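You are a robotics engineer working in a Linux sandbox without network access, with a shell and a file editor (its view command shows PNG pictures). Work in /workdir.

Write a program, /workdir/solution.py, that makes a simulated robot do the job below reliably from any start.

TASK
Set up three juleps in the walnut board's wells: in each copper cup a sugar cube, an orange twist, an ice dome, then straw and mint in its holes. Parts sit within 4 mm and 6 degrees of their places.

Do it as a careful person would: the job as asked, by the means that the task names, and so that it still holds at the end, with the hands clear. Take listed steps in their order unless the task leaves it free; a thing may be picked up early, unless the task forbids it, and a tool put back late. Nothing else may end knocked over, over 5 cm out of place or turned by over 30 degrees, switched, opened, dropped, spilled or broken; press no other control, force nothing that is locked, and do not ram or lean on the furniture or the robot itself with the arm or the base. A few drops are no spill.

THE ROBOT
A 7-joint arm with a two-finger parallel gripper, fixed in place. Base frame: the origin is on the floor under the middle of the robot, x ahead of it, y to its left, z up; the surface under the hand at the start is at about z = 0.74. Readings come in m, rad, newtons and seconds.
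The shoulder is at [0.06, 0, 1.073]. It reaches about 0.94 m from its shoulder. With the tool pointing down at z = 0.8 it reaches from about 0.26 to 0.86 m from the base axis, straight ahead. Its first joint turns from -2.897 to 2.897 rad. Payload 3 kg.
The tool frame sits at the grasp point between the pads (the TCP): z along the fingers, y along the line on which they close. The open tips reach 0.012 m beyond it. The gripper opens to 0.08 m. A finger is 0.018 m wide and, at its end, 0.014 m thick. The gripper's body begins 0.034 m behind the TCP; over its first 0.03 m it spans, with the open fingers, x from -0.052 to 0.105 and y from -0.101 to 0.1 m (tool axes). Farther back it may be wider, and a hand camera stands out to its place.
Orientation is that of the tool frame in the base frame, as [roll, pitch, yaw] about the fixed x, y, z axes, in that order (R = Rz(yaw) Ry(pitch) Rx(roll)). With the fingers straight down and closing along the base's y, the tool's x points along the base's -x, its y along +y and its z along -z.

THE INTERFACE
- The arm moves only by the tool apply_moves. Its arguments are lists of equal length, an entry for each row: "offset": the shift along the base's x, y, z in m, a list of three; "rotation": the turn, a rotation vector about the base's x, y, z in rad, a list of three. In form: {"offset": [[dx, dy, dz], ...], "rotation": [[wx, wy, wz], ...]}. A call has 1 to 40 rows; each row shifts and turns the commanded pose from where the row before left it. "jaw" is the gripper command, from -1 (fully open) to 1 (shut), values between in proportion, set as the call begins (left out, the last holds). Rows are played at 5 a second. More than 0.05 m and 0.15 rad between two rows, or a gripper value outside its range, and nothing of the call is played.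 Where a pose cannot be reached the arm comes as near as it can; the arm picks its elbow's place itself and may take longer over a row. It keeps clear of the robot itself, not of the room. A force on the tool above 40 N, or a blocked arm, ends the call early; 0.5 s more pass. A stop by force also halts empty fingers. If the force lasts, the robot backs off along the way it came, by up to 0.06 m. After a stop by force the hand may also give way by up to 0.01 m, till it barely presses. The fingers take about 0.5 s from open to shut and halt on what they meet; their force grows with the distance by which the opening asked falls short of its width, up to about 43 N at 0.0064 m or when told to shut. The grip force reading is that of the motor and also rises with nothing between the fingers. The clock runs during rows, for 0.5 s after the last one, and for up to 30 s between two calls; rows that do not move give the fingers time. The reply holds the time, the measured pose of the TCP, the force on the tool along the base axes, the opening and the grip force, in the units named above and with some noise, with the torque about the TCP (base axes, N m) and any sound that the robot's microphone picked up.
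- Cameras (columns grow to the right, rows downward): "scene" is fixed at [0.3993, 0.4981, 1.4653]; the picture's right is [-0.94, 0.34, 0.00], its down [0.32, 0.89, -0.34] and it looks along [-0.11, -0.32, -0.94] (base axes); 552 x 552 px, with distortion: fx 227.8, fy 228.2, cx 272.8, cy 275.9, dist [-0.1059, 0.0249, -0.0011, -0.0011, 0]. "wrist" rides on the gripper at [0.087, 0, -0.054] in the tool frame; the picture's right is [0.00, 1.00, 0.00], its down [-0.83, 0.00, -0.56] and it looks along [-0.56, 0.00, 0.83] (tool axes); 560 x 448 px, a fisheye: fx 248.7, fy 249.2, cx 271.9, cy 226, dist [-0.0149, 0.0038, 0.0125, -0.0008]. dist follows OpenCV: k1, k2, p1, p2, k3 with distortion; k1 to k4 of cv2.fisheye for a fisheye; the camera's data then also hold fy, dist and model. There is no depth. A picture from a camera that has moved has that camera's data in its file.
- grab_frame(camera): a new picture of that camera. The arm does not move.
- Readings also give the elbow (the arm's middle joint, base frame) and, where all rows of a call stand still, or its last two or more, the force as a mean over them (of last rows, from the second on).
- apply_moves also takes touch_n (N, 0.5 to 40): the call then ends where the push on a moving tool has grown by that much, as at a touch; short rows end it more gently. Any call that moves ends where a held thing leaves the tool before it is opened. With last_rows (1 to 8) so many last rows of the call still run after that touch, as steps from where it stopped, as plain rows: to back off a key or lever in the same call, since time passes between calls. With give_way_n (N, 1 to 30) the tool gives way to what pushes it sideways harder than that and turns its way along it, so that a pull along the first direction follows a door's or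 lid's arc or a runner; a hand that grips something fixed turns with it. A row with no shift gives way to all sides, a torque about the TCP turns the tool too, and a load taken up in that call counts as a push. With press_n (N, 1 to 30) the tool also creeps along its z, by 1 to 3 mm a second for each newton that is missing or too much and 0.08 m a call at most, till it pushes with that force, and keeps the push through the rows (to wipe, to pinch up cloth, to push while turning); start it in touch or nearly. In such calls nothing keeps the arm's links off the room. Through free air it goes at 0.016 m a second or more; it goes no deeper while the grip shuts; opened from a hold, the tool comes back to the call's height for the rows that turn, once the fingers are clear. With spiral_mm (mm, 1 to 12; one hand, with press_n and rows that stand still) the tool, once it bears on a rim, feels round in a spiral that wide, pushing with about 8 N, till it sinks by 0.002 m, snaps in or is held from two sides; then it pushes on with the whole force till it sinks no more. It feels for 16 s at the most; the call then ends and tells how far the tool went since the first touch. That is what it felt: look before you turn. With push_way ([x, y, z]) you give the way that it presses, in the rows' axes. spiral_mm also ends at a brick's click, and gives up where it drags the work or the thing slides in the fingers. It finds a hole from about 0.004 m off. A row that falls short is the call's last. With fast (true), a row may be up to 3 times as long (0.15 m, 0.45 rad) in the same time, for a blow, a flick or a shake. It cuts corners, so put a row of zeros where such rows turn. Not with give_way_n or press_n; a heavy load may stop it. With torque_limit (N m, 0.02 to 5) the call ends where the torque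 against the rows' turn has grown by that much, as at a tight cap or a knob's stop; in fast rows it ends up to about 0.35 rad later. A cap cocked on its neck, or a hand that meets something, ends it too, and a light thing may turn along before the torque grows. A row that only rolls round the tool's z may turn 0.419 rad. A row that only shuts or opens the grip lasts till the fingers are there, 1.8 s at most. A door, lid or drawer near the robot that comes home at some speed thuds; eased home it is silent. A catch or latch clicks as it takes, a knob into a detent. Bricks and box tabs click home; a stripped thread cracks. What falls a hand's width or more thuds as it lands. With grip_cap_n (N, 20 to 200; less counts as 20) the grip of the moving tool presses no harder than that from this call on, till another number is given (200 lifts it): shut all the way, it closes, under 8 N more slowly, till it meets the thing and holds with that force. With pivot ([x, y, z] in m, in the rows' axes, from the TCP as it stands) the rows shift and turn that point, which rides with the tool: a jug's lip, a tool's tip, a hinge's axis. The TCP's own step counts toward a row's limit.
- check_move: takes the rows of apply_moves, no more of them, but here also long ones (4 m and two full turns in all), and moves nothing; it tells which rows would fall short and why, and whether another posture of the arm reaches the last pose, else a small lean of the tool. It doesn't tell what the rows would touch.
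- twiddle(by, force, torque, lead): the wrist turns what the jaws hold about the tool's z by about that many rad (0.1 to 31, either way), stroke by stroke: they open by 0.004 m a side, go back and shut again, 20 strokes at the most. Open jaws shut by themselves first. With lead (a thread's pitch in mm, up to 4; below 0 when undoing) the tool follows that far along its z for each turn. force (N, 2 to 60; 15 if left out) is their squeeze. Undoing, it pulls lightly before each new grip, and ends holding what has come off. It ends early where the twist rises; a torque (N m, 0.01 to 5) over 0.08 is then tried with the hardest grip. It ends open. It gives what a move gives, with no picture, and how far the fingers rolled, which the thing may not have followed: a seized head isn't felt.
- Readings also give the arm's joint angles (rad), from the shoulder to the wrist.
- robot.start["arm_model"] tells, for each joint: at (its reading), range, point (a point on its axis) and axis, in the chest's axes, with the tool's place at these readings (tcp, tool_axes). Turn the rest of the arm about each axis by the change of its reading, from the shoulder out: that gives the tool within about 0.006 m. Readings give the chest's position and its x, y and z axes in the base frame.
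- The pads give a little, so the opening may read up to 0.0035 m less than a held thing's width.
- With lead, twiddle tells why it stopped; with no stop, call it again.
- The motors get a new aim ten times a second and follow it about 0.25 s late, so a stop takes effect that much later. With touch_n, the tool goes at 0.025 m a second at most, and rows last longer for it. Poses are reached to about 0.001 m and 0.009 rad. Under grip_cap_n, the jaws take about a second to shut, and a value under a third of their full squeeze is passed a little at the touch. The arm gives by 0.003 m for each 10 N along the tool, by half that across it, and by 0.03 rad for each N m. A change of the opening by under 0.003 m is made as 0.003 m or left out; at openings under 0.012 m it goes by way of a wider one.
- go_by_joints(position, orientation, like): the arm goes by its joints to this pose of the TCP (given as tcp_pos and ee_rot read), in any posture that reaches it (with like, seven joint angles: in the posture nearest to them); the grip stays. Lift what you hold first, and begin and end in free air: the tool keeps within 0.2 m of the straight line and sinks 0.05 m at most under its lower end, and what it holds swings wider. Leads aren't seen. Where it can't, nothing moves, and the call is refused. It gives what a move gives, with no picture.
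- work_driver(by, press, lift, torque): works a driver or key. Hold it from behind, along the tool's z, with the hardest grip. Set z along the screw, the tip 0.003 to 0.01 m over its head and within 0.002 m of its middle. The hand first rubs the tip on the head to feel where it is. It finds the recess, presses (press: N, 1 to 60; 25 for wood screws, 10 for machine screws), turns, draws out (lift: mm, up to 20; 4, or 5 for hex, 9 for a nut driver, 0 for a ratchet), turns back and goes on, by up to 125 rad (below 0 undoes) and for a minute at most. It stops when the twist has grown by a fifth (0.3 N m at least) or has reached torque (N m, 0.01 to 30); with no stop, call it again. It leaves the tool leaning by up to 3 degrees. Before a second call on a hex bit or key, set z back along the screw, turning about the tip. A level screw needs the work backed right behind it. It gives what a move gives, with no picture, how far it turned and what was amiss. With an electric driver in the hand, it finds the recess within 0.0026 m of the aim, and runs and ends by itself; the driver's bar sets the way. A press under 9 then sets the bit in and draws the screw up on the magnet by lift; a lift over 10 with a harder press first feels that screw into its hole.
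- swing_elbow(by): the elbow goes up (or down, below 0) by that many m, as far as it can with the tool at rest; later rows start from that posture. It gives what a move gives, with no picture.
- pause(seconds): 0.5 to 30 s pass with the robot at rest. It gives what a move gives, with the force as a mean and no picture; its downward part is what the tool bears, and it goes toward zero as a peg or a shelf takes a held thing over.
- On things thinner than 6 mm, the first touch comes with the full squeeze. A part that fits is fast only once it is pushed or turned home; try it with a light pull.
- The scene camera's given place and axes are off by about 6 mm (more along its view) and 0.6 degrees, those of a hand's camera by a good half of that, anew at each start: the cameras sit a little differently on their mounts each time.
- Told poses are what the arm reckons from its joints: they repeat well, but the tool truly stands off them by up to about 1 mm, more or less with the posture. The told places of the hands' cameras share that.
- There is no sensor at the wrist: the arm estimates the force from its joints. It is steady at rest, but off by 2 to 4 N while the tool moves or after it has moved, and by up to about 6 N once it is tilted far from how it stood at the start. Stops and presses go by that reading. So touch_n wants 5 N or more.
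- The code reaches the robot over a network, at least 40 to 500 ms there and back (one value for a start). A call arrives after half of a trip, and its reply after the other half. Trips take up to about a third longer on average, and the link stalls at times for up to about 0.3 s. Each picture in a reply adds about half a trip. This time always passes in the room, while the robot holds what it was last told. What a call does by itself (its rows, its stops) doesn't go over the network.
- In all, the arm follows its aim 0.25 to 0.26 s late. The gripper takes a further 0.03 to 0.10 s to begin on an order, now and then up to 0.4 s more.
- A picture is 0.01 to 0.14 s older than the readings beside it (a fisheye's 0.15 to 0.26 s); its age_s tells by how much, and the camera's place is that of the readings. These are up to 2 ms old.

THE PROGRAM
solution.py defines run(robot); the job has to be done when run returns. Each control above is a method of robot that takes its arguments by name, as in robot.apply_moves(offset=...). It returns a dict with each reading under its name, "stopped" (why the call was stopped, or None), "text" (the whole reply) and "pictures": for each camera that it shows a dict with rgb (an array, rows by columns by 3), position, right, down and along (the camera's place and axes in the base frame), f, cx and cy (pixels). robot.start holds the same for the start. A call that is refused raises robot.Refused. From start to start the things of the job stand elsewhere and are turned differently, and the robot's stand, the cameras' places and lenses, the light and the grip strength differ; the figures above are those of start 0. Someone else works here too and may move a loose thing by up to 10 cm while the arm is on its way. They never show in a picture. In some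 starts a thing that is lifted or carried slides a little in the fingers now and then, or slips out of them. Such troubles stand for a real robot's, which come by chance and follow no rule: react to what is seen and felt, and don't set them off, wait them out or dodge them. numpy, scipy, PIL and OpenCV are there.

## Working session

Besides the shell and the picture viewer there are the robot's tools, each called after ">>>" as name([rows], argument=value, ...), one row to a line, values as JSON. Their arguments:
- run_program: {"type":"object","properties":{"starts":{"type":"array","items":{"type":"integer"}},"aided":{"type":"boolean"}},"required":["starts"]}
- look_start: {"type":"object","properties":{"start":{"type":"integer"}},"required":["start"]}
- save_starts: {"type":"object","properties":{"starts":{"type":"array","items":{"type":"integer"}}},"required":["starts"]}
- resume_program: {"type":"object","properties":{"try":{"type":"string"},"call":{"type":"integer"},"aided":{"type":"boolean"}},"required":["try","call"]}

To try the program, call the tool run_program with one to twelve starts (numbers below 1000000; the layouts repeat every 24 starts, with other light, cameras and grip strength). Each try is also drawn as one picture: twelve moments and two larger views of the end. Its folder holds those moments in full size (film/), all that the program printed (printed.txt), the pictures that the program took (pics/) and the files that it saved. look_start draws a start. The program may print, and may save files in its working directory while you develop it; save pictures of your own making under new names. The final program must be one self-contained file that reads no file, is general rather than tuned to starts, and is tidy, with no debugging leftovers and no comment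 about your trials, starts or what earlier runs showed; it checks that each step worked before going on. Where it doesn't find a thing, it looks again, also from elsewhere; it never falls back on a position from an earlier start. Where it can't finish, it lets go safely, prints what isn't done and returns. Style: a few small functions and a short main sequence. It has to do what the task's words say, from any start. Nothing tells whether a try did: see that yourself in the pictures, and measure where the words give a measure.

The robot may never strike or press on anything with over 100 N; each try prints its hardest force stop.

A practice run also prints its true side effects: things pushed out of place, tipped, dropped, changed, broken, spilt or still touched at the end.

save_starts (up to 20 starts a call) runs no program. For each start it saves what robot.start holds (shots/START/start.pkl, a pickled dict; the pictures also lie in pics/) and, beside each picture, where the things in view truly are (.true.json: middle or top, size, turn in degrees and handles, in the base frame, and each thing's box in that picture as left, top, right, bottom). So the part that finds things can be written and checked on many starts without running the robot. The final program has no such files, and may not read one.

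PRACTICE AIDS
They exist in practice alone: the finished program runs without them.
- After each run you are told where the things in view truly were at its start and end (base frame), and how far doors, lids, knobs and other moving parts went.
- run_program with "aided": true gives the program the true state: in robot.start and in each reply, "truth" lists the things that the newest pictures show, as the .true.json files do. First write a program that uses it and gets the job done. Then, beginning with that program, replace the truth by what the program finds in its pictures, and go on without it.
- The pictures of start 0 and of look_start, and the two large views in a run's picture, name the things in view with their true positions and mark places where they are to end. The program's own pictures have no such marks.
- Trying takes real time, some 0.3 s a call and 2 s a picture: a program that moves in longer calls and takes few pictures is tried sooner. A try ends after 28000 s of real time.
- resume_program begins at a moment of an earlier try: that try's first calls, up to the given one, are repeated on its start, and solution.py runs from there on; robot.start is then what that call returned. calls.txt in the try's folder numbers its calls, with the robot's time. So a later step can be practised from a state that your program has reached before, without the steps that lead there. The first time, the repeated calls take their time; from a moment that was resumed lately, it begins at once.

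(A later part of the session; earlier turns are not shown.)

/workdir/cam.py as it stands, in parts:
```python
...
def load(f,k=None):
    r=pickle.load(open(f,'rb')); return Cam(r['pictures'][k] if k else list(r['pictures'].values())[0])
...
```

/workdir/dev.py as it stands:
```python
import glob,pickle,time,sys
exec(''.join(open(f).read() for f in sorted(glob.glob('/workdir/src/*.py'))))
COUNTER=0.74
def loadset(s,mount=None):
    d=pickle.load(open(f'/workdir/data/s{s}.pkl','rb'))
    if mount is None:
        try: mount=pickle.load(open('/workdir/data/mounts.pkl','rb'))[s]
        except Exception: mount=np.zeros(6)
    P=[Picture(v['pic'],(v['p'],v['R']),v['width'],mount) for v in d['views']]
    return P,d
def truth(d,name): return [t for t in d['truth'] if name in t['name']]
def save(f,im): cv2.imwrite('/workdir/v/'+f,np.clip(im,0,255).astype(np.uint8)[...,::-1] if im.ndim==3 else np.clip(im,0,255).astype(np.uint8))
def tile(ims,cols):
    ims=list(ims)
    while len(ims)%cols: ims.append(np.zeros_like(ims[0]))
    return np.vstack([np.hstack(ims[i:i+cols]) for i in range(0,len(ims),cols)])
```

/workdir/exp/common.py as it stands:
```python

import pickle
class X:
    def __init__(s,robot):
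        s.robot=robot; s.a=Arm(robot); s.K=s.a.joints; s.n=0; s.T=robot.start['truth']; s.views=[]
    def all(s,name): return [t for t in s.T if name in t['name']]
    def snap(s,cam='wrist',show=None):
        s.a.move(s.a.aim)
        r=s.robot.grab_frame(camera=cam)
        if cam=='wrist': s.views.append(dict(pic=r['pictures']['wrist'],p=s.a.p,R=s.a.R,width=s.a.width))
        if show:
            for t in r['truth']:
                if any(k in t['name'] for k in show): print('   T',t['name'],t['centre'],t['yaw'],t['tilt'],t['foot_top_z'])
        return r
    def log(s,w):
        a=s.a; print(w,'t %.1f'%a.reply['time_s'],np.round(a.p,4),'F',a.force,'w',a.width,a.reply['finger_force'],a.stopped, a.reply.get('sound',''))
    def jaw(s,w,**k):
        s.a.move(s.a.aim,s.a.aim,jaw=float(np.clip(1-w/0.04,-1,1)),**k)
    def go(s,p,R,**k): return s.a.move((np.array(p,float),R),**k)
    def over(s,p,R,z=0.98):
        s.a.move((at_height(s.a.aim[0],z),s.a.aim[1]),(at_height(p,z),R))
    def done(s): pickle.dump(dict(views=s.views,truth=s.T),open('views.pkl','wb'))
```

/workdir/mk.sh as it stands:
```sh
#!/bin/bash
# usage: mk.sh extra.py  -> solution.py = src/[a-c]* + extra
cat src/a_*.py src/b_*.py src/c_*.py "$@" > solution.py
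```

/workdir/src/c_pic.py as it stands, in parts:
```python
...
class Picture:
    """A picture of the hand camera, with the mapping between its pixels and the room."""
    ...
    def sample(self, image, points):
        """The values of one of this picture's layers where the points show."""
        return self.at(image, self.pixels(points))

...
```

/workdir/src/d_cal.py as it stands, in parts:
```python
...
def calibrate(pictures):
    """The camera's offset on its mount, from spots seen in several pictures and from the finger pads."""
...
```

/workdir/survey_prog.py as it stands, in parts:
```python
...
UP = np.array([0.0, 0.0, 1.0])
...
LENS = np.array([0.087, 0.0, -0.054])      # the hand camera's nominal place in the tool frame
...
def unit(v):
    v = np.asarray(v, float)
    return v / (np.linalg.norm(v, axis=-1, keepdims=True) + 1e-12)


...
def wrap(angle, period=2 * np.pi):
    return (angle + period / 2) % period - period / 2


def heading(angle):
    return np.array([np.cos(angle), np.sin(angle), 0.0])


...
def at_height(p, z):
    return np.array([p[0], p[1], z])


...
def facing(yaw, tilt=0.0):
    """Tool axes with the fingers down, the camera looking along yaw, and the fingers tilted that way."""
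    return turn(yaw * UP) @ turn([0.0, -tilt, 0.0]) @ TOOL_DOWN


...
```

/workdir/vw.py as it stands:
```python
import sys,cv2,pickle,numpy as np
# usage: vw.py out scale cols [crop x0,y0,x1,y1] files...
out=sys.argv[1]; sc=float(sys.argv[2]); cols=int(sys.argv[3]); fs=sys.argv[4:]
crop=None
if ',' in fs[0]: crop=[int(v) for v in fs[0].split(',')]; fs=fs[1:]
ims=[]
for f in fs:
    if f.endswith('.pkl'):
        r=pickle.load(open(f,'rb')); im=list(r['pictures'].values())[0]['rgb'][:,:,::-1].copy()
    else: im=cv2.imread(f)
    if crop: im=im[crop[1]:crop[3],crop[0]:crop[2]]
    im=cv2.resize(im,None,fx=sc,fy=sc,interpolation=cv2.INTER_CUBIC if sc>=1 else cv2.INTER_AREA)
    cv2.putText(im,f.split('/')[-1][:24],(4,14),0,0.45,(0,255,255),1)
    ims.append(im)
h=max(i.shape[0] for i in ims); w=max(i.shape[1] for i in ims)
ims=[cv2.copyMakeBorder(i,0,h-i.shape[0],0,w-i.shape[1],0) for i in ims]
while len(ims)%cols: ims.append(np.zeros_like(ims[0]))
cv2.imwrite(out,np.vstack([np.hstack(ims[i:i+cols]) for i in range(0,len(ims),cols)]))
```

View /workdir/runs/011_start3/film.png

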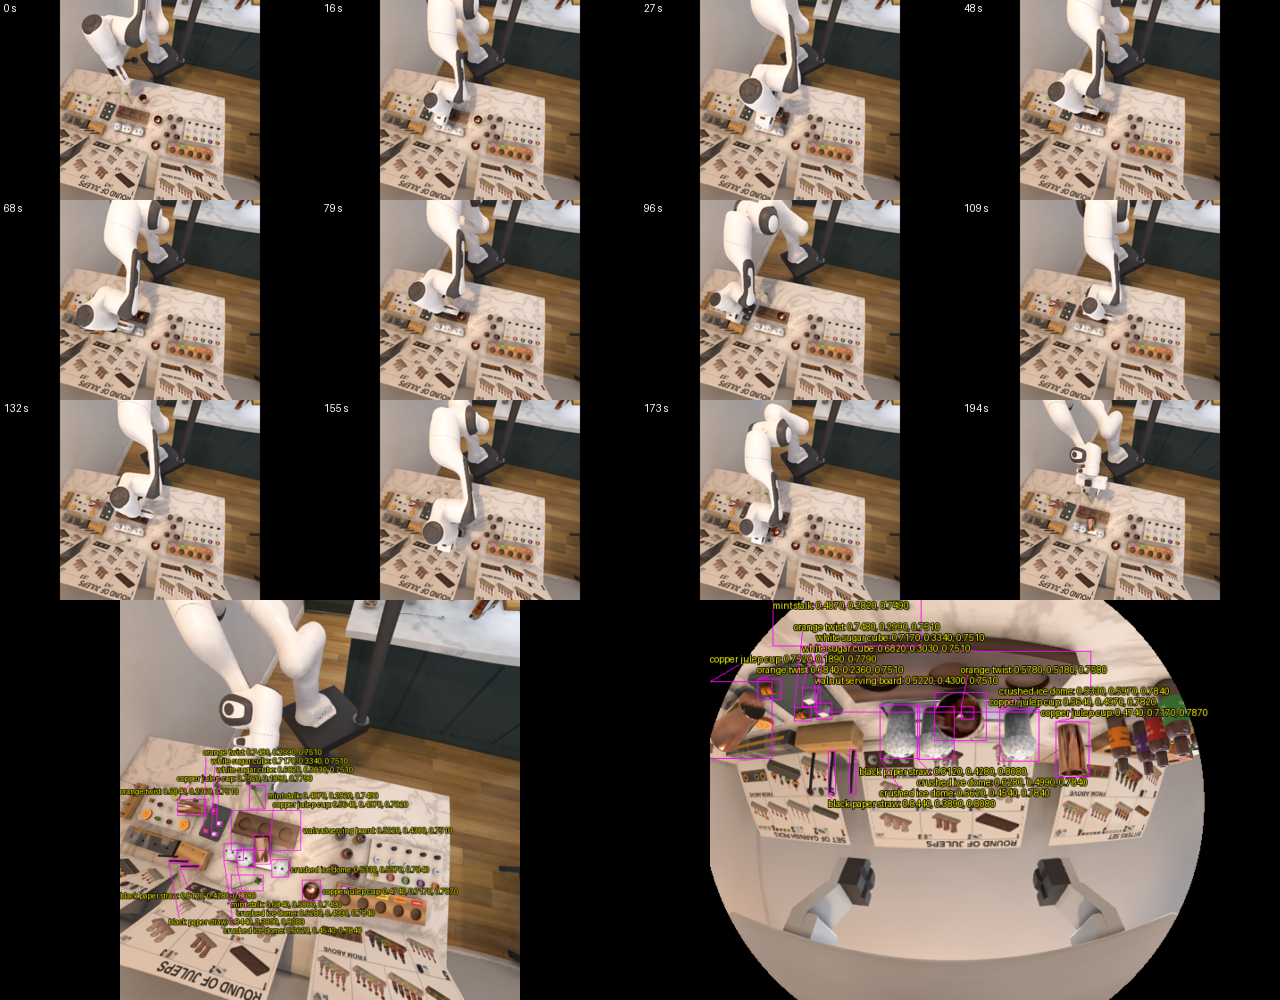

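```bash
cd /workdir; ls runs | head -30; ls -lat v | head -40; ls pics | head
```

```text
003_start12
004_start17
005_start17
006_start22
007_start11
008_start24
008_start28
008_start30
009_start25
009_start26
009_start27
009_start29
009_start31
009_start32
009_start33
009_start34
009_start35
009_start36
009_start37
010_start38
010_start39
010_start40
010_start41
010_start42
010_start43
010_start44
010_start45
010_start46
010_start47
011_start3
total 17004
drwxr-xr-x 10 agent agent    4096 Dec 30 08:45 ..
-rw-r--r--  1 agent agent 4453852 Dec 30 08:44 a.png
-rw-r--r--  1 agent agent 1277667 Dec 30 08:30 b.png
-rw-r--r--  1 agent agent 2782458 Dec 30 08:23 g3.png
drwxr-xr-x  2 agent agent    4096 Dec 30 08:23 .
-rw-r--r--  1 agent agent 2992026 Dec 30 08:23 g2.png
-rw-r--r--  1 agent agent 2951341 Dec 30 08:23 g1.png
-rw-r--r--  1 agent agent 2935121 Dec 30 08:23 g0.png
```

```bash
cd /workdir; cat > exp/e2.py <<'E'
def run(robot):
    x=X(robot); a=x.a
    D=x.all('dome'); n=np.radians(D[0]['yaw']+90); v=heading(n); u=heading(n+np.pi/2)
    o=min([np.array(t['centre']) for t in D],key=lambda c:c@u); o[2]=0.74
    up=unit(v*0.5+UP*0.866); nrm=unit(-v*0.866+UP*0.5)
    b=o+0.145*v
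    for uu,hh in [(-0.13,0.21),(0,0.21),(0.13,0.135),(0.0,0.135),(-0.13,0.135),(-0.13,0.06)]:
        tgt=b+uu*u+hh*up
        R=facing(n,0.35)
        along=R@np.array([-0.5625,0,0.8268])
        c=tgt-along*0.17
        p=c-R@LENS
        x.over(p,R,1.1); ok=x.go(p,R,touch_n=8); x.log('look'); x.snap()
    x.done()
E
./mk.sh exp/common.py exp/e2.py; ls runs/00[1-7]*/pics | head -80
```

```text
runs/003_start12/pics:
000_scene.json
000_scene.png
000_wrist.json
000_wrist.png

runs/004_start17/pics:
000_scene.json
000_scene.png
000_wrist.json
000_wrist.png
002_wrist.json
002_wrist.png

runs/005_start17/pics:
000_scene.json
000_scene.png
000_wrist.json
000_wrist.png
002_wrist.json
002_wrist.png
004_wrist.json
004_wrist.png
007_wrist.json
007_wrist.png
009_wrist.json
009_wrist.png
011_wrist.json
011_wrist.png
014_wrist.json
014_wrist.png
016_wrist.json
016_wrist.png
018_wrist.json
018_wrist.png
022_wrist.json
022_wrist.png
027_wrist.json
027_wrist.png

runs/006_start22/pics:
000_scene.json
000_scene.png
000_wrist.json
000_wrist.png
003_wrist.json
003_wrist.png
007_wrist.json
007_wrist.png
012_wrist.json
012_wrist.png
015_wrist.json
015_wrist.png
018_wrist.json
018_wrist.png
021_wrist.json
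021_wrist.png
026_scene.json
026_scene.png
028_scene.json
028_scene.png
030_scene.json
030_scene.png
031_wrist.json
031_wrist.png
033_scene.json
033_scene.png
035_scene.json
035_scene.png
036_wrist.json
036_wrist.png
040_wrist.json
040_wrist.png

runs/007_start11/pics:
000_scene.json
000_scene.png
000_wrist.json
000_wrist.png
017_wrist.json
```

```bash
cd /workdir; python vw.py v/a.png 1 4 runs/005_start17/pics/0{04,07,09,11,14,16,18,22}_wrist.png
```

```text
(no output)
```

View /workdir/v/a.png

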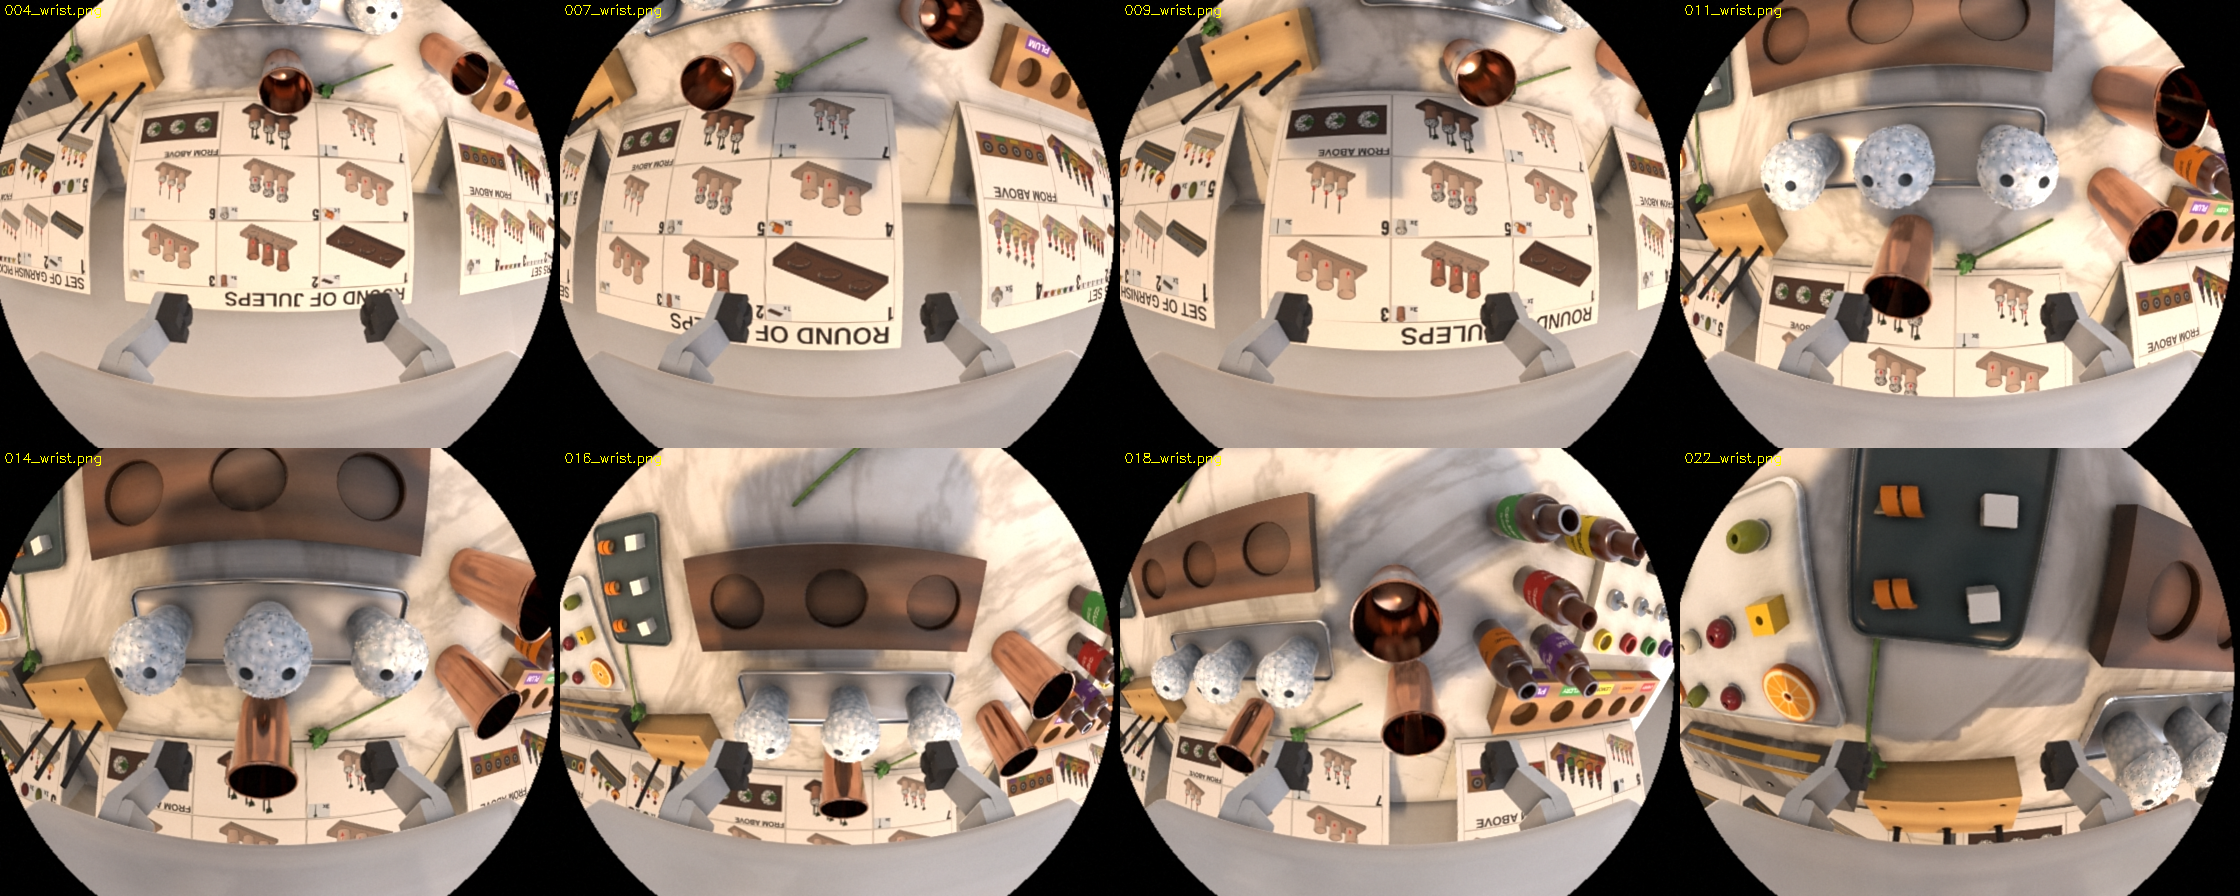

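```bash
cd /workdir; python - <<'E'
import cv2,numpy as np
a=cv2.imread('runs/005_start17/pics/009_wrist.png')[235:310,150:260][::-1,::-1]
b=cv2.imread('runs/005_start17/pics/007_wrist.png')[150:225,215:325][::-1,::-1]
c=cv2.imread('runs/005_start17/pics/009_wrist.png')[90:165,160:270][::-1,::-1]
d=cv2.imread('runs/005_start17/pics/009_wrist.png')[232:307,275:385][::-1,::-1]
f=lambda i:cv2.resize(i,None,fx=8,fy=8,interpolation=cv2.INTER_CUBIC)
cv2.imwrite('v/a.png',np.vstack([np.hstack([f(a),f(b)]),np.hstack([f(c),f(d)])]))
E
```

```text
(no output)
```

View /workdir/v/a.png

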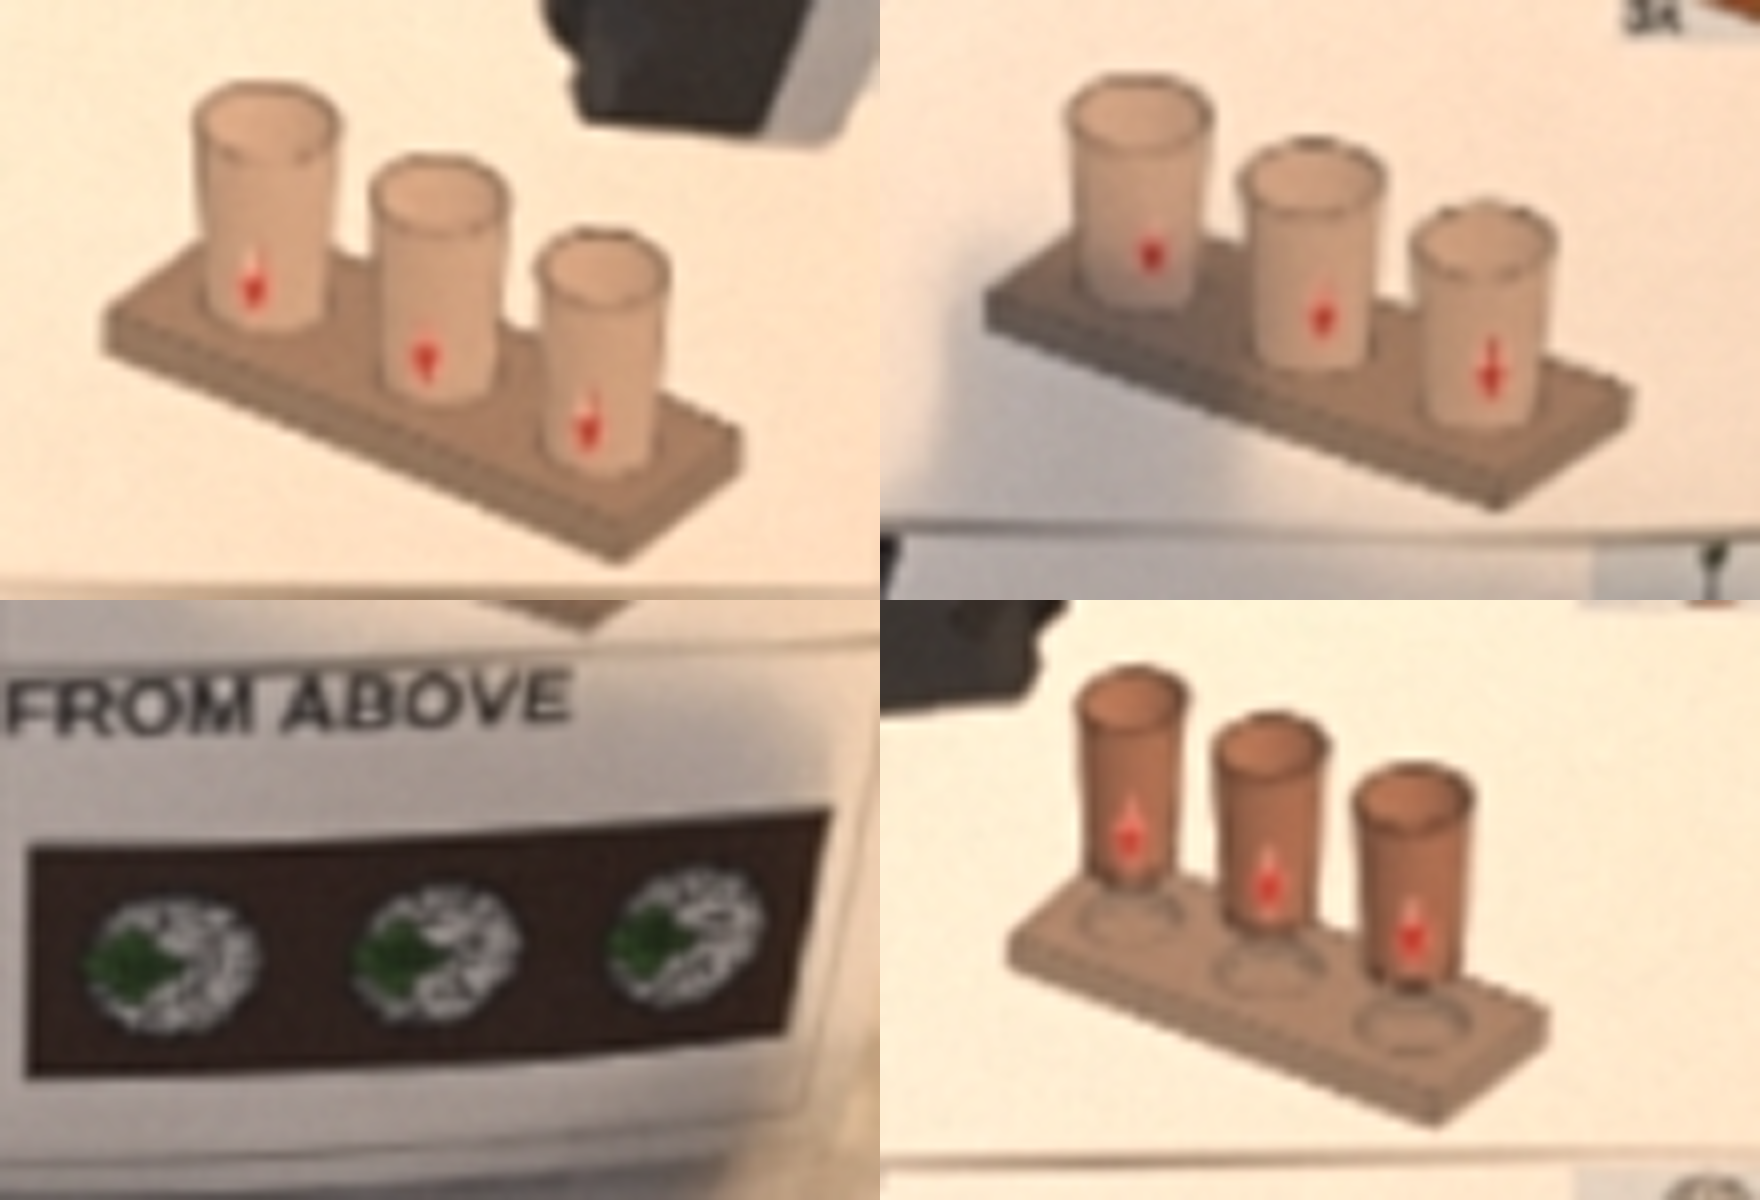

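```bash
cd /workdir; cat > t3.py <<'E'
import dev
from dev import *
dev.PAD=(0.009,0.0092,0.0094); dev.WEIGHT=20; dev.DEBUG=[]
for s in (3,17,0,6):
    P,d=loadset(s); m,X=calibrate(P)
    D=truth(d,'dome'); n=np.radians(D[0]['yaw']+90); v=heading(n); u=heading(n+np.pi/2)
    o=min([np.array(t['centre']) for t in D],key=lambda c:c@u); o[2]=0.74
    Q=np.c_[(X-o)@u,(X-o)@v,X[:,2]-0.74]
    Q=Q[(abs(Q[:,0])<0.18)&(Q[:,1]>0.13)&(Q[:,2]>0.02)]
    f=least_squares(lambda c:Q[:,1]-c[0]-c[1]*Q[:,0]-c[2]*Q[:,2],[0.145,0,0.577],loss='cauchy',f_scale=0.001).x
    print(s,len(Q),f,o,np.degrees(n))
E
python t3.py
```

```text
3 381 [0.13817419 0.03315585 0.56128757] [0.594 0.519 0.74 ] 47.0
17 323 [0.14832102 0.00571682 0.56446576] [0.68  0.135 0.74 ] 0.0
0 244 [0.15069271 0.01606933 0.57492181] [0.452 0.571 0.74 ] 46.0
6 221 [ 0.16296158 -0.0535401   0.56850483] [0.661 0.235 0.74 ] -3.0000000000000004
```

```bash
cd /workdir; cat > exp/e2.py <<'E'
def run(robot):
    x=X(robot); a=x.a
    o=np.array([0.661,0.235,0.74]); n=0.0; v=heading(n); u=heading(n+np.pi/2)
    up=unit(v*0.495+UP*0.869); nrm=unit(-v*0.869+UP*0.495)
    b=o+0.163*v
    R=facing(n,1.0)
    for uu,hh in [(-0.135,0.215),(-0.125,0.20),(0,0.215),(0.135,0.135),(0.125,0.12),(0.0,0.135),(-0.13,0.135),(-0.13,0.06),(0.135,0.06),(0,0.06)]:
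        p=b+uu*u+(hh+0.055)*up+nrm*(0.028 if hh>0.1 else 0.06)
        if x.n==0: x.over(p+nrm*0.06,R,1.1); x.n=1
        x.go(p+nrm*0.02,R); ok=x.go(p,R,touch_n=8); x.log('look'); x.snap()
    x.done()
E
./mk.sh exp/common.py exp/e2.py
```

```text
(no output)
```

>>> run_program(starts=[6], aided=true)

```text
start 6: the program ran to its end; ended at 39 s after 41 calls; force stops 0; side effects: none; picture: runs/012_start6/film.png
truly, at the start (base frame, m): walnut serving board middle [0.436, 0.186, 0.751], turned -178.0 degrees; copper julep cup middle [0.425, 0.31, 0.787], turned 74.0 degrees; white sugar cube middle [0.528, 0.044, 0.751], turned -86.0 degrees; orange twist middle [0.532, -0.002, 0.751], turned -92.0 degrees; crushed ice dome middle [0.665, 0.322, 0.784], turned -93.0 degrees; black paper straw middle [0.741, 0.036, 0.808], turned -88.0 degrees; mint stalk middle [0.468, 0.052, 0.749], turned -3.0 degrees; copper julep cup middle [0.758, 0.155, 0.787], turned 89.0 degrees; white sugar cube middle [0.575, 0.047, 0.751], turned -79.0 degrees; orange twist middle [0.579, 0.001, 0.751], turned -86.0 degrees; crushed ice dome middle [0.661, 0.234, 0.784], turned -93.0 degrees; black paper straw middle [0.742, -0.014, 0.808], turned -88.0 degrees; mint stalk middle [0.864, -0.062, 0.8], turned -89.0 degrees; copper julep cup middle [0.758, 0.418, 0.787], turned -169.0 degrees; white sugar cube middle [0.622, 0.05, 0.751], turned -72.0 degrees; orange twist middle [0.625, 0.004, 0.751], turned -80.0 degrees
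truly, at the end (base frame, m): walnut serving board middle [0.436, 0.186, 0.751], turned -178.0 degrees; copper julep cup middle [0.425, 0.31, 0.787], turned 74.0 degrees; crushed ice dome middle [0.665, 0.322, 0.784], turned -93.0 degrees; black paper straw middle [0.741, 0.036, 0.808], turned -88.0 degrees; copper julep cup middle [0.759, 0.177, 0.787], turned 37.0 degrees; crushed ice dome middle [0.661, 0.234, 0.784], turned -93.0 degrees; black paper straw middle [0.742, -0.014, 0.808], turned -88.0 degrees; mint stalk middle [0.864, -0.062, 0.8], turned -89.0 degrees; copper julep cup middle [0.758, 0.418, 0.787], turned -169.0 degrees; white sugar cube middle [0.622, 0.05, 0.751], turned -72.0 degrees; black paper straw middle [0.743, -0.064, 0.808], turned -88.0 degrees; leaflet middle [0.924, 0.17, 0.873], turned -90.0 degrees; ice pan middle [0.661, 0.234, 0.745], turned -93.0 degrees; straw and mint holder middle [0.718, -0.014, 0.761], turned -88.0 degrees; orange bitters bottle middle [0.66, 0.485, 0.792], turned -90.0 degrees; sugar dish middle [0.577, 0.024, 0.744], turned 4.0 degrees
look t 6.1 [0.9328 0.0998 0.9884] F [-1.1 -1.7  0.5] w 0.0801 0.0 None 
look t 9.2 [0.926  0.1093 0.9761] F [-0.8 -1.5  0.6] w 0.0801 0.0 None 
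look t 12.8 [0.9331 0.2349 0.9884] F [-2.1 -1.4  1.2] w 0.0801 0.1 None 
look t 16.7 [0.8938 0.3697 0.9184] F [-1.5 -1.6 -0.9] w 0.0801 0.0 None 
look t 19.7 [0.8866 0.3596 0.9055] F [-0.4 -1.5  1. ] w 0.0801 0.1 None 
look t 23.5 [0.8938 0.2349 0.9191] F [-1.5 -1.6  0.6] w 0.0801 0.1 None 
look t 27.1 [0.8942 0.1048 0.919 ] F [-1.5 -1.5 -0.6] w 0.0801 0.2 None 
look t 30.6 [0.829  0.1048 0.8695] F [-1.6 -0.5  0.7] w 0.0801 0.0 None 
look t 34.8 [0.8289 0.3706 0.869 ] F [-0.6 -1.6  1.5] w 0.0801 0.0 None 
look t 38.5 [0.829  0.2345 0.8693] F [-1.3 -1.8  0.4] w 0.0801 0.1 None
```

```bash
cd /workdir; cat > t4.py <<'E'
from dev import *
d=pickle.load(open('runs/012_start6/views.pkl','rb'))
P=[Picture(v['pic'],(v['p'],v['R']),v['width'],np.zeros(6)) for v in d['views']]
o=np.array([0.661,0.235,0.74]); n=0.0; v=heading(n); u=heading(n+np.pi/2)
up=unit(v*0.495+UP*0.869); b=o+0.163*v
out=[]
for p,(uu,hh) in zip(P,[(-0.135,0.215),(-0.125,0.20),(0,0.215),(0.135,0.135),(0.125,0.12),(0.0,0.135),(-0.13,0.135),(-0.13,0.06),(0.135,0.06),(0,0.06)]):
    U,H=np.meshgrid(uu-np.arange(-0.06,0.06,0.0002),hh-np.arange(-0.05,0.05,0.0002))
    out.append(p.sample(p.rgb,b+U[...,None]*u+H[...,None]*up))
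save('a.png',tile([out[i] for i in (0,3,2,5,6,7)],3))
pickle.dump(out,open('v/card.pkl','wb'))
E
python t4.py
```

```text
(no output)
```

View /workdir/v/a.png

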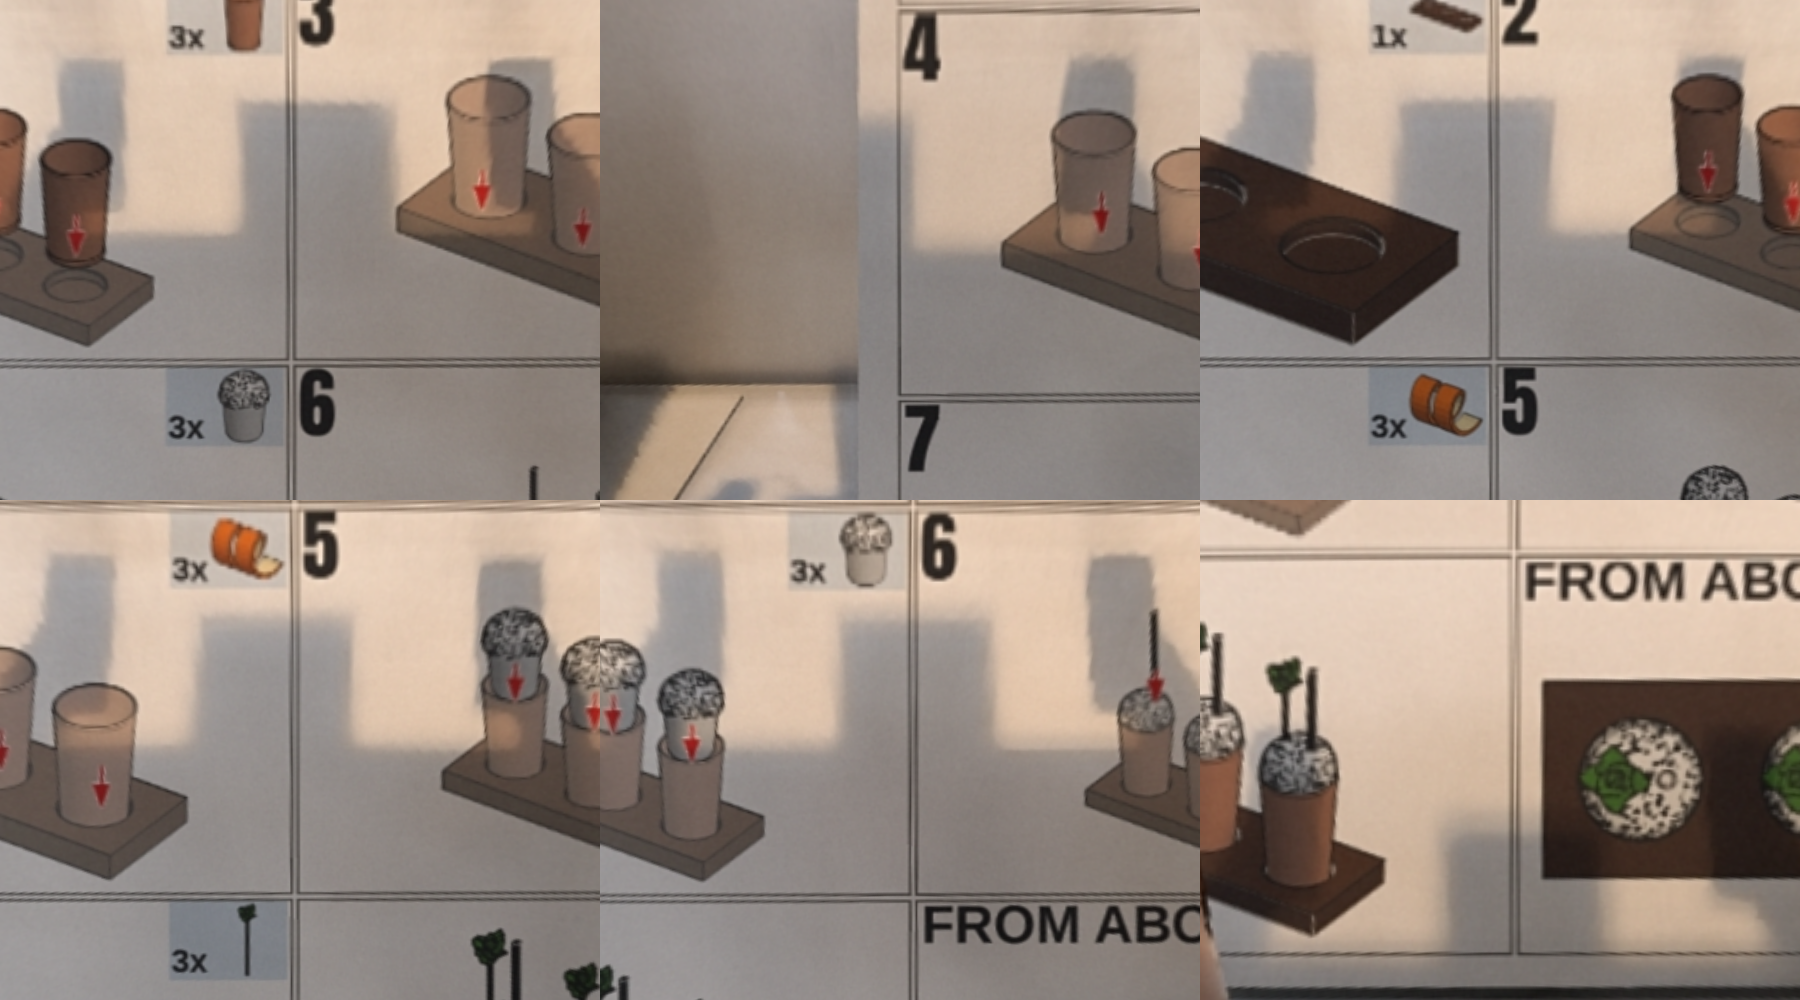

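```bash
cd /workdir; cat > exp/e1.py <<'E'
def run(robot):
    x=X(robot); a=x.a
    B=x.all('board')[0]; bc=np.array(B['centre']); ax=np.radians(B['yaw'])
    n=ax+np.pi/2
    if heading(n)@bc<0: n+=np.pi
    left=heading(n+np.pi/2); far=heading(n)
    Rn=facing(n); Ra=facing(n+np.pi/2)
    cups=sorted(x.all('cup'),key=lambda t:np.hypot(*t['centre'][:2]))
    wells=[bc,bc+0.088*left,bc-0.088*left]
    def rel(r,name,w):
        for t in r['truth']:
            d=np.array(t['centre'])-w
            if name in t['name'] and np.hypot(*d[:2])<0.04: print('  ',name,'left %.1f far %.1f'%(d@left*1e3,d@far*1e3),'yaw %.0f'%np.degrees(wrap(np.radians(t['yaw'])-n+np.pi/2)),'tilt',t['tilt'],t['foot_top_z'])
    def lookin(w):
        R=facing(n,0.3); x.go(at_height(w,1.0)-R@LENS*[1,1,0],R); return x.snap()
    for c,w in zip(cups,wells):
        c=np.array(c['centre']); R=Ra if c[1]<0.7 else Rn
        x.over(c,R); x.go(at_height(c,0.822),R)
        x.jaw(0,grip_cap_n=20)
        x.over(w,Ra)
        x.go(at_height(w,0.85),Ra)
        x.go(at_height(w,0.825),Ra,touch_n=6); x.log('touch')
        x.jaw(0.08); x.over(w,Ra); rel(x.snap(),'cup',w)
    for name,off in (('cube',-0.009),('twist',0.0095)):
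      for i,w in enumerate(wells):
        t=x.all(name)[i]; c=np.array(t['centre']); yaw=np.radians(t['yaw'])
        yaw=n+wrap(yaw-n,np.pi/2)
        turn_=np.pi/2 if name=='twist' and i<2 else 0
        R=facing(yaw+turn_)
        x.jaw(0.03 if turn_ or name=='cube' else 0.036)
        x.over(c,R,0.95); x.go(at_height(c,0.763 if name=='cube' else 0.758),R); x.snap()
        x.jaw(0); x.log('grip'); wd=a.width
        R=facing(n+turn_)
        p=w+off*far
        x.over(p,R,0.93)
        x.go(at_height(p,0.861),R); rel(x.snap(),name,w)
        x.jaw(wd+[0.004,0.008,0.02][i]); x.log('open')
        x.go(at_height(p,0.93),R); r=lookin(w); rel(r,name,w); rel(r,'cube',w)
    x.jaw(0.08)
    D=x.all('dome'); C=[np.array(t['centre']) for t in D]; C.append(2*C[1]-C[0])
    for i,w in enumerate(wells):
        c=C[i]; yaw=n+wrap(np.radians(D[0]['yaw'])-n-np.pi/2,np.pi)+np.pi/2
        R=facing(yaw)
        x.over(c,R); x.go(at_height(c,0.802-0.003*i),R); x.log('at dome'); x.snap()
        x.jaw(0); x.log('grip')
        x.over(w,Ra,1.0); rel(x.snap(),'dome',w)
        x.go(at_height(w,0.92),Ra)
        x.go(at_height(w,0.84),Ra,touch_n=6); x.log('touch'); rel(x.snap(),'dome',w)
        x.jaw(0.08); x.over(w,Ra,1.0); r=x.snap(); rel(r,'dome',w); rel(r,'cup',w)
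    S=x.all('straw'); C=[np.array(t['centre']) for t in S]; C.append(2*C[1]-C[0])
    x.jaw(0.025)
    for i,w in enumerate(wells):
        c=C[i]; R=Rn
        x.over(c,R); x.go(at_height(c,0.865),R); x.log('at straw'); x.snap()
        x.jaw(0); x.log('grip')
        p=w-0.0125*left
        x.over(p,R,1.04); rel(x.snap(),'straw',w)
        x.go(at_height(p,1.005),R); x.snap()
        x.go(at_height(p,0.90),R,touch_n=6); x.log('touch'); rel(x.snap(),'straw',w)
        x.jaw(0.025); x.over(p,R,1.04); r=x.snap(); rel(r,'straw',w); rel(r,'dome',w)
    x.go(at_height(bc,1.0)-0.12*heading(n),facing(n,0.9)); x.snap()
    x.done()
E
./mk.sh exp/common.py exp/e1.py
```

```text
(no output)
```

>>> run_program(starts=[3], aided=true)

```text
start 3: the program ran to its end; ended at 293 s after 227 calls; force stops 2, the hardest at 56 N; side effects: none; picture: runs/013_start3/film.png
truly, at the start (base frame, m): walnut serving board middle [0.522, 0.43, 0.751], turned -46.0 degrees; copper julep cup middle [0.37, 0.58, 0.787], turned 157.0 degrees; white sugar cube middle [0.646, 0.272, 0.751], turned -49.0 degrees; orange twist middle [0.677, 0.237, 0.751], turned -55.0 degrees; crushed ice dome middle [0.53, 0.579, 0.784], turned -43.0 degrees; black paper straw middle [0.812, 0.428, 0.808], turned -51.0 degrees; mint stalk middle [0.684, 0.58, 0.749], turned -104.0 degrees; copper julep cup middle [0.382, 0.378, 0.787], turned -136.0 degrees; white sugar cube middle [0.682, 0.303, 0.751], turned -42.0 degrees; orange twist middle [0.712, 0.268, 0.751], turned -49.0 degrees; crushed ice dome middle [0.594, 0.519, 0.784], turned -43.0 degrees; black paper straw middle [0.844, 0.389, 0.808], turned -51.0 degrees; mint stalk middle [0.487, 0.282, 0.749], turned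 0.0 degrees; copper julep cup middle [0.474, 0.717, 0.787], turned -16.0 degrees; white sugar cube middle [0.717, 0.334, 0.751], turned -35.0 degrees; orange twist middle [0.748, 0.299, 0.751], turned -43.0 degrees
truly, at the end (base frame, m): walnut serving board middle [0.522, 0.43, 0.751], turned -46.0 degrees; copper julep cup middle [0.654, 0.491, 0.775], turned 143.0 degrees; white sugar cube middle [0.598, 0.52, 0.835], turned -38.0 degrees; orange twist middle [0.607, 0.533, 0.834], turned -37.0 degrees; crushed ice dome middle [0.537, 0.569, 0.784], turned -43.0 degrees; black paper straw middle [0.812, 0.428, 0.808], turned -51.0 degrees; mint stalk middle [0.684, 0.58, 0.749], turned -104.0 degrees; copper julep cup middle [0.601, 0.527, 0.871], turned -133.0 degrees; crushed ice dome middle [0.602, 0.524, 0.784], turned -43.0 degrees; black paper straw middle [0.844, 0.389, 0.808], turned -51.0 degrees; mint stalk middle [0.487, 0.282, 0.749], turned 0.0 degrees; copper julep cup middle [0.474, 0.717, 0.787], turned -16.0 degrees; white sugar cube middle [0.669, 0.299, 0.751], turned -35.0 degrees; orange twist middle [0.589, 0.373, 0.759], turned -46.0 degrees; crushed ice dome middle [0.785, 0.486, 0.767], turned 28.0 degrees; black paper straw middle [0.876, 0.351, 0.808], turned -51.0 degrees
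0.1 far 8.5 yaw 5 tilt 0 [0.756, 0.77]
   cube left -2.3 far -7.7 yaw 5 tilt 0 [0.756, 0.771]
grip t 130.0 [0.7097 0.2675 0.7581] F [-1.4  1.9  1.8] w 0.0141 16.3 None 
   twist left -0.2 far 8.4 yaw 0 tilt 0 [0.847, 0.862]
open t 136.3 [0.4659 0.4991 0.8619] F [0.2 1.7 2.3] w 0.0222 0.2 None 
   twist left -0.2 far 8.4 yaw 0 tilt 0 [0.771, 0.785]
   cube left -1.0 far 3.4 yaw 113 tilt 180 [0.756, 0.771]
grip t 149.4 [0.7465 0.298  0.7596] F [1.6 2.1 4.3] w 0.0219 17.2 None 
   twist left 1.3 far 16.4 yaw 0 tilt 2 [0.843, 0.858]
open t 155.3 [0.5886 0.3727 0.8613] F [-0.3  1.8  3.1] w 0.042 0.2 None 
   twist left 0.5 far 8.6 yaw 0 tilt 60 [0.748, 0.77]
at dome t 164.8 [0.5289 0.5779 0.8103] F [ 1.3  2.  16. ] w 0.0801 0.0 None 
grip t 167.4 [0.5289 0.5783 0.8108] F [ 0.1  3.1 17.1] w 0.0549 16.2 None 
touch t 174.5 [0.5211 0.4298 0.8403] F [-0.2  2.6  3.2] w 0.0 0.0 None 
   cup left 0.0 far 0.0 yaw -90 tilt 0 [0.911, 1.007]
at dome t 186.7 [0.599  0.5243 0.9121] F [-0.7  2.7  6.9] w 0.0225 0.0 stopped in row 4: the force on the tool passed its limit at 56 N (the readings are from after the stop); the commanded pose is now the measured one 
grip t 189.2 [0.5989 0.5239 0.9106] F [0.6 0.  2.9] w 0.0 14.0 None 
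touch t 196.9 [0.4614 0.4936 0.8384] F [0.1 2.2 1.7] w 0.0 14.4 None 
   cup left -0.3 far -0.1 yaw -157 tilt 0 [0.911, 1.006]
at dome t 209.4 [0.6588 0.46   0.91  ] F [1.  0.9 3.9] w 0.0162 0.1 stopped in row 4: the force on the tool passed its limit at 40 N (the readings are from after the stop); the commanded pose is now the measured one 
grip t 211.7 [0.6585 0.4597 0.9096] F [1.  1.5 1.8] w 0.0 16.4 None 
touch t 218.4 [0.5822 0.3663 0.8759] F [-1.5  3.   3.7] w 0.0 16.4 stopped in row 2: the force on the tool changed by as much as was asked; the commanded pose now lies on the row's line, as far along as the tool got 
at straw t 228.9 [0.7445 0.4097 0.976 ] F [1.6 1.5 1.7] w 0.0261 0.1 None 
grip t 231.6 [0.7445 0.4096 0.9757] F [1.7 1.4 1.7] w 0.0 17.6 None 
touch t 242.4 [0.5306 0.4214 0.8998] F [0.6 0.7 1.3] w 0.0 17.3 None 
at straw t 250.1 [0.7524 0.3971 0.9774] F [-0.1  2.1  3.1] w 0.0249 0.1 None 
grip t 252.7 [0.7524 0.3972 0.9775] F [0.  2.1 3.1] w 0.0 0.1 None 
touch t 264.1 [0.4695 0.4842 0.9005] F [0.7 1.2 2.3] w 0.0 0.0 None 
at straw t 272.1 [0.7586 0.387  0.9786] F [0.3 1.2 3.8] w 0.0249 0.0 None 
grip t 274.5 [0.759  0.3868 0.9786] F [0.3 1.4 3. ] w 0.0 0.0 None 
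touch t 283.9 [0.5923 0.3576 0.9001] F [1.  0.5 1.7] w 0.0 0.0 None
```

```bash
cd /workdir; cut -c1-130 runs/013_start3/printed.txt | head -60
```

```text
touch t 12.9 [0.5223 0.4299 0.8333] F [1.2 0.8 3.9] w 0.0591 18.1 stopped in row 1: the force on the tool changed by as much as wa
   cup left 0.0 far 0.0 yaw -90 tilt 0 [0.752, 0.847]
touch t 26.9 [0.4608 0.4931 0.8339] F [-0.2  1.1  2.6] w 0.0588 18.4 stopped in row 1: the force on the tool changed by as much as
   cup left -0.3 far -0.1 yaw -157 tilt 0 [0.752, 0.847]
touch t 43.8 [0.5832 0.3671 0.825 ] F [-0.8  1.5  4.5] w 0.0 0.0 None 
grip t 58.1 [0.6454 0.2721 0.7635] F [1.  2.1 2.2] w 0.0144 17.0 None 
   cube left 0.6 far -7.8 yaw 0 tilt 0 [0.842, 0.857]
open t 63.6 [0.5159 0.4238 0.8614] F [-1.2  1.3  2.7] w 0.0183 0.0 None 
   cube left -2.2 far -4.9 yaw 0 tilt 0 [0.756, 0.771]
   cube left -2.2 far -4.9 yaw 0 tilt 0 [0.756, 0.771]
grip t 74.5 [0.6822 0.3035 0.7636] F [1.  2.1 0.8] w 0.0144 16.8 None 
   cube left 0.9 far -10.0 yaw 0 tilt 0 [0.842, 0.857]
open t 80.7 [0.4537 0.4872 0.8613] F [0.5 2.4 3.4] w 0.0225 0.1 None 
   cube left -1.0 far 3.4 yaw 113 tilt 180 [0.756, 0.771]
   cube left -1.0 far 3.4 yaw 113 tilt 180 [0.756, 0.771]
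grip t 92.0 [0.7162 0.3344 0.7637] F [0.2 2.1 2.7] w 0.0 3.0 None 
open t 97.4 [0.5758 0.3614 0.8613] F [0.2 0.9 4. ] w 0.0201 0.1 None 
grip t 110.0 [0.6752 0.2376 0.7594] F [-1.6  2.   5.3] w 0.0144 17.1 None 
   twist left 0.1 far 8.5 yaw 0 tilt 1 [0.846, 0.86]
open t 116.0 [0.5267 0.4364 0.8616] F [-0.2  2.3  2.8] w 0.0183 0.2 None 
   twist left 0.1 far 8.5 yaw 5 tilt 0 [0.756, 0.77]
   cube left -2.3 far -7.7 yaw 5 tilt 0 [0.756, 0.771]
grip t 130.0 [0.7097 0.2675 0.7581] F [-1.4  1.9  1.8] w 0.0141 16.3 None 
   twist left -0.2 far 8.4 yaw 0 tilt 0 [0.847, 0.862]
open t 136.3 [0.4659 0.4991 0.8619] F [0.2 1.7 2.3] w 0.0222 0.2 None 
   twist left -0.2 far 8.4 yaw 0 tilt 0 [0.771, 0.785]
   cube left -1.0 far 3.4 yaw 113 tilt 180 [0.756, 0.771]
grip t 149.4 [0.7465 0.298  0.7596] F [1.6 2.1 4.3] w 0.0219 17.2 None 
   twist left 1.3 far 16.4 yaw 0 tilt 2 [0.843, 0.858]
open t 155.3 [0.5886 0.3727 0.8613] F [-0.3  1.8  3.1] w 0.042 0.2 None 
   twist left 0.5 far 8.6 yaw 0 tilt 60 [0.748, 0.77]
at dome t 164.8 [0.5289 0.5779 0.8103] F [ 1.3  2.  16. ] w 0.0801 0.0 None 
grip t 167.4 [0.5289 0.5783 0.8108] F [ 0.1  3.1 17.1] w 0.0549 16.2 None 
touch t 174.5 [0.5211 0.4298 0.8403] F [-0.2  2.6  3.2] w 0.0 0.0 None 
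   cup left 0.0 far 0.0 yaw -90 tilt 0 [0.911, 1.007]
at dome t 186.7 [0.599  0.5243 0.9121] F [-0.7  2.7  6.9] w 0.0225 0.0 stopped in row 4: the force on the tool passed its limit at
grip t 189.2 [0.5989 0.5239 0.9106] F [0.6 0.  2.9] w 0.0 14.0 None 
touch t 196.9 [0.4614 0.4936 0.8384] F [0.1 2.2 1.7] w 0.0 14.4 None 
   cup left -0.3 far -0.1 yaw -157 tilt 0 [0.911, 1.006]
at dome t 209.4 [0.6588 0.46   0.91  ] F [1.  0.9 3.9] w 0.0162 0.1 stopped in row 4: the force on the tool passed its limit at 40
grip t 211.7 [0.6585 0.4597 0.9096] F [1.  1.5 1.8] w 0.0 16.4 None 
touch t 218.4 [0.5822 0.3663 0.8759] F [-1.5  3.   3.7] w 0.0 16.4 stopped in row 2: the force on the tool changed by as much as w
at straw t 228.9 [0.7445 0.4097 0.976 ] F [1.6 1.5 1.7] w 0.0261 0.1 None 
grip t 231.6 [0.7445 0.4096 0.9757] F [1.7 1.4 1.7] w 0.0 17.6 None 
touch t 242.4 [0.5306 0.4214 0.8998] F [0.6 0.7 1.3] w 0.0 17.3 None 
at straw t 250.1 [0.7524 0.3971 0.9774] F [-0.1  2.1  3.1] w 0.0249 0.1 None 
grip t 252.7 [0.7524 0.3972 0.9775] F [0.  2.1 3.1] w 0.0 0.1 None 
touch t 264.1 [0.4695 0.4842 0.9005] F [0.7 1.2 2.3] w 0.0 0.0 None 
at straw t 272.1 [0.7586 0.387  0.9786] F [0.3 1.2 3.8] w 0.0249 0.0 None 
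grip t 274.5 [0.759  0.3868 0.9786] F [0.3 1.4 3. ] w 0.0 0.0 None 
touch t 283.9 [0.5923 0.3576 0.9001] F [1.  0.5 1.7] w 0.0 0.0 None 
```

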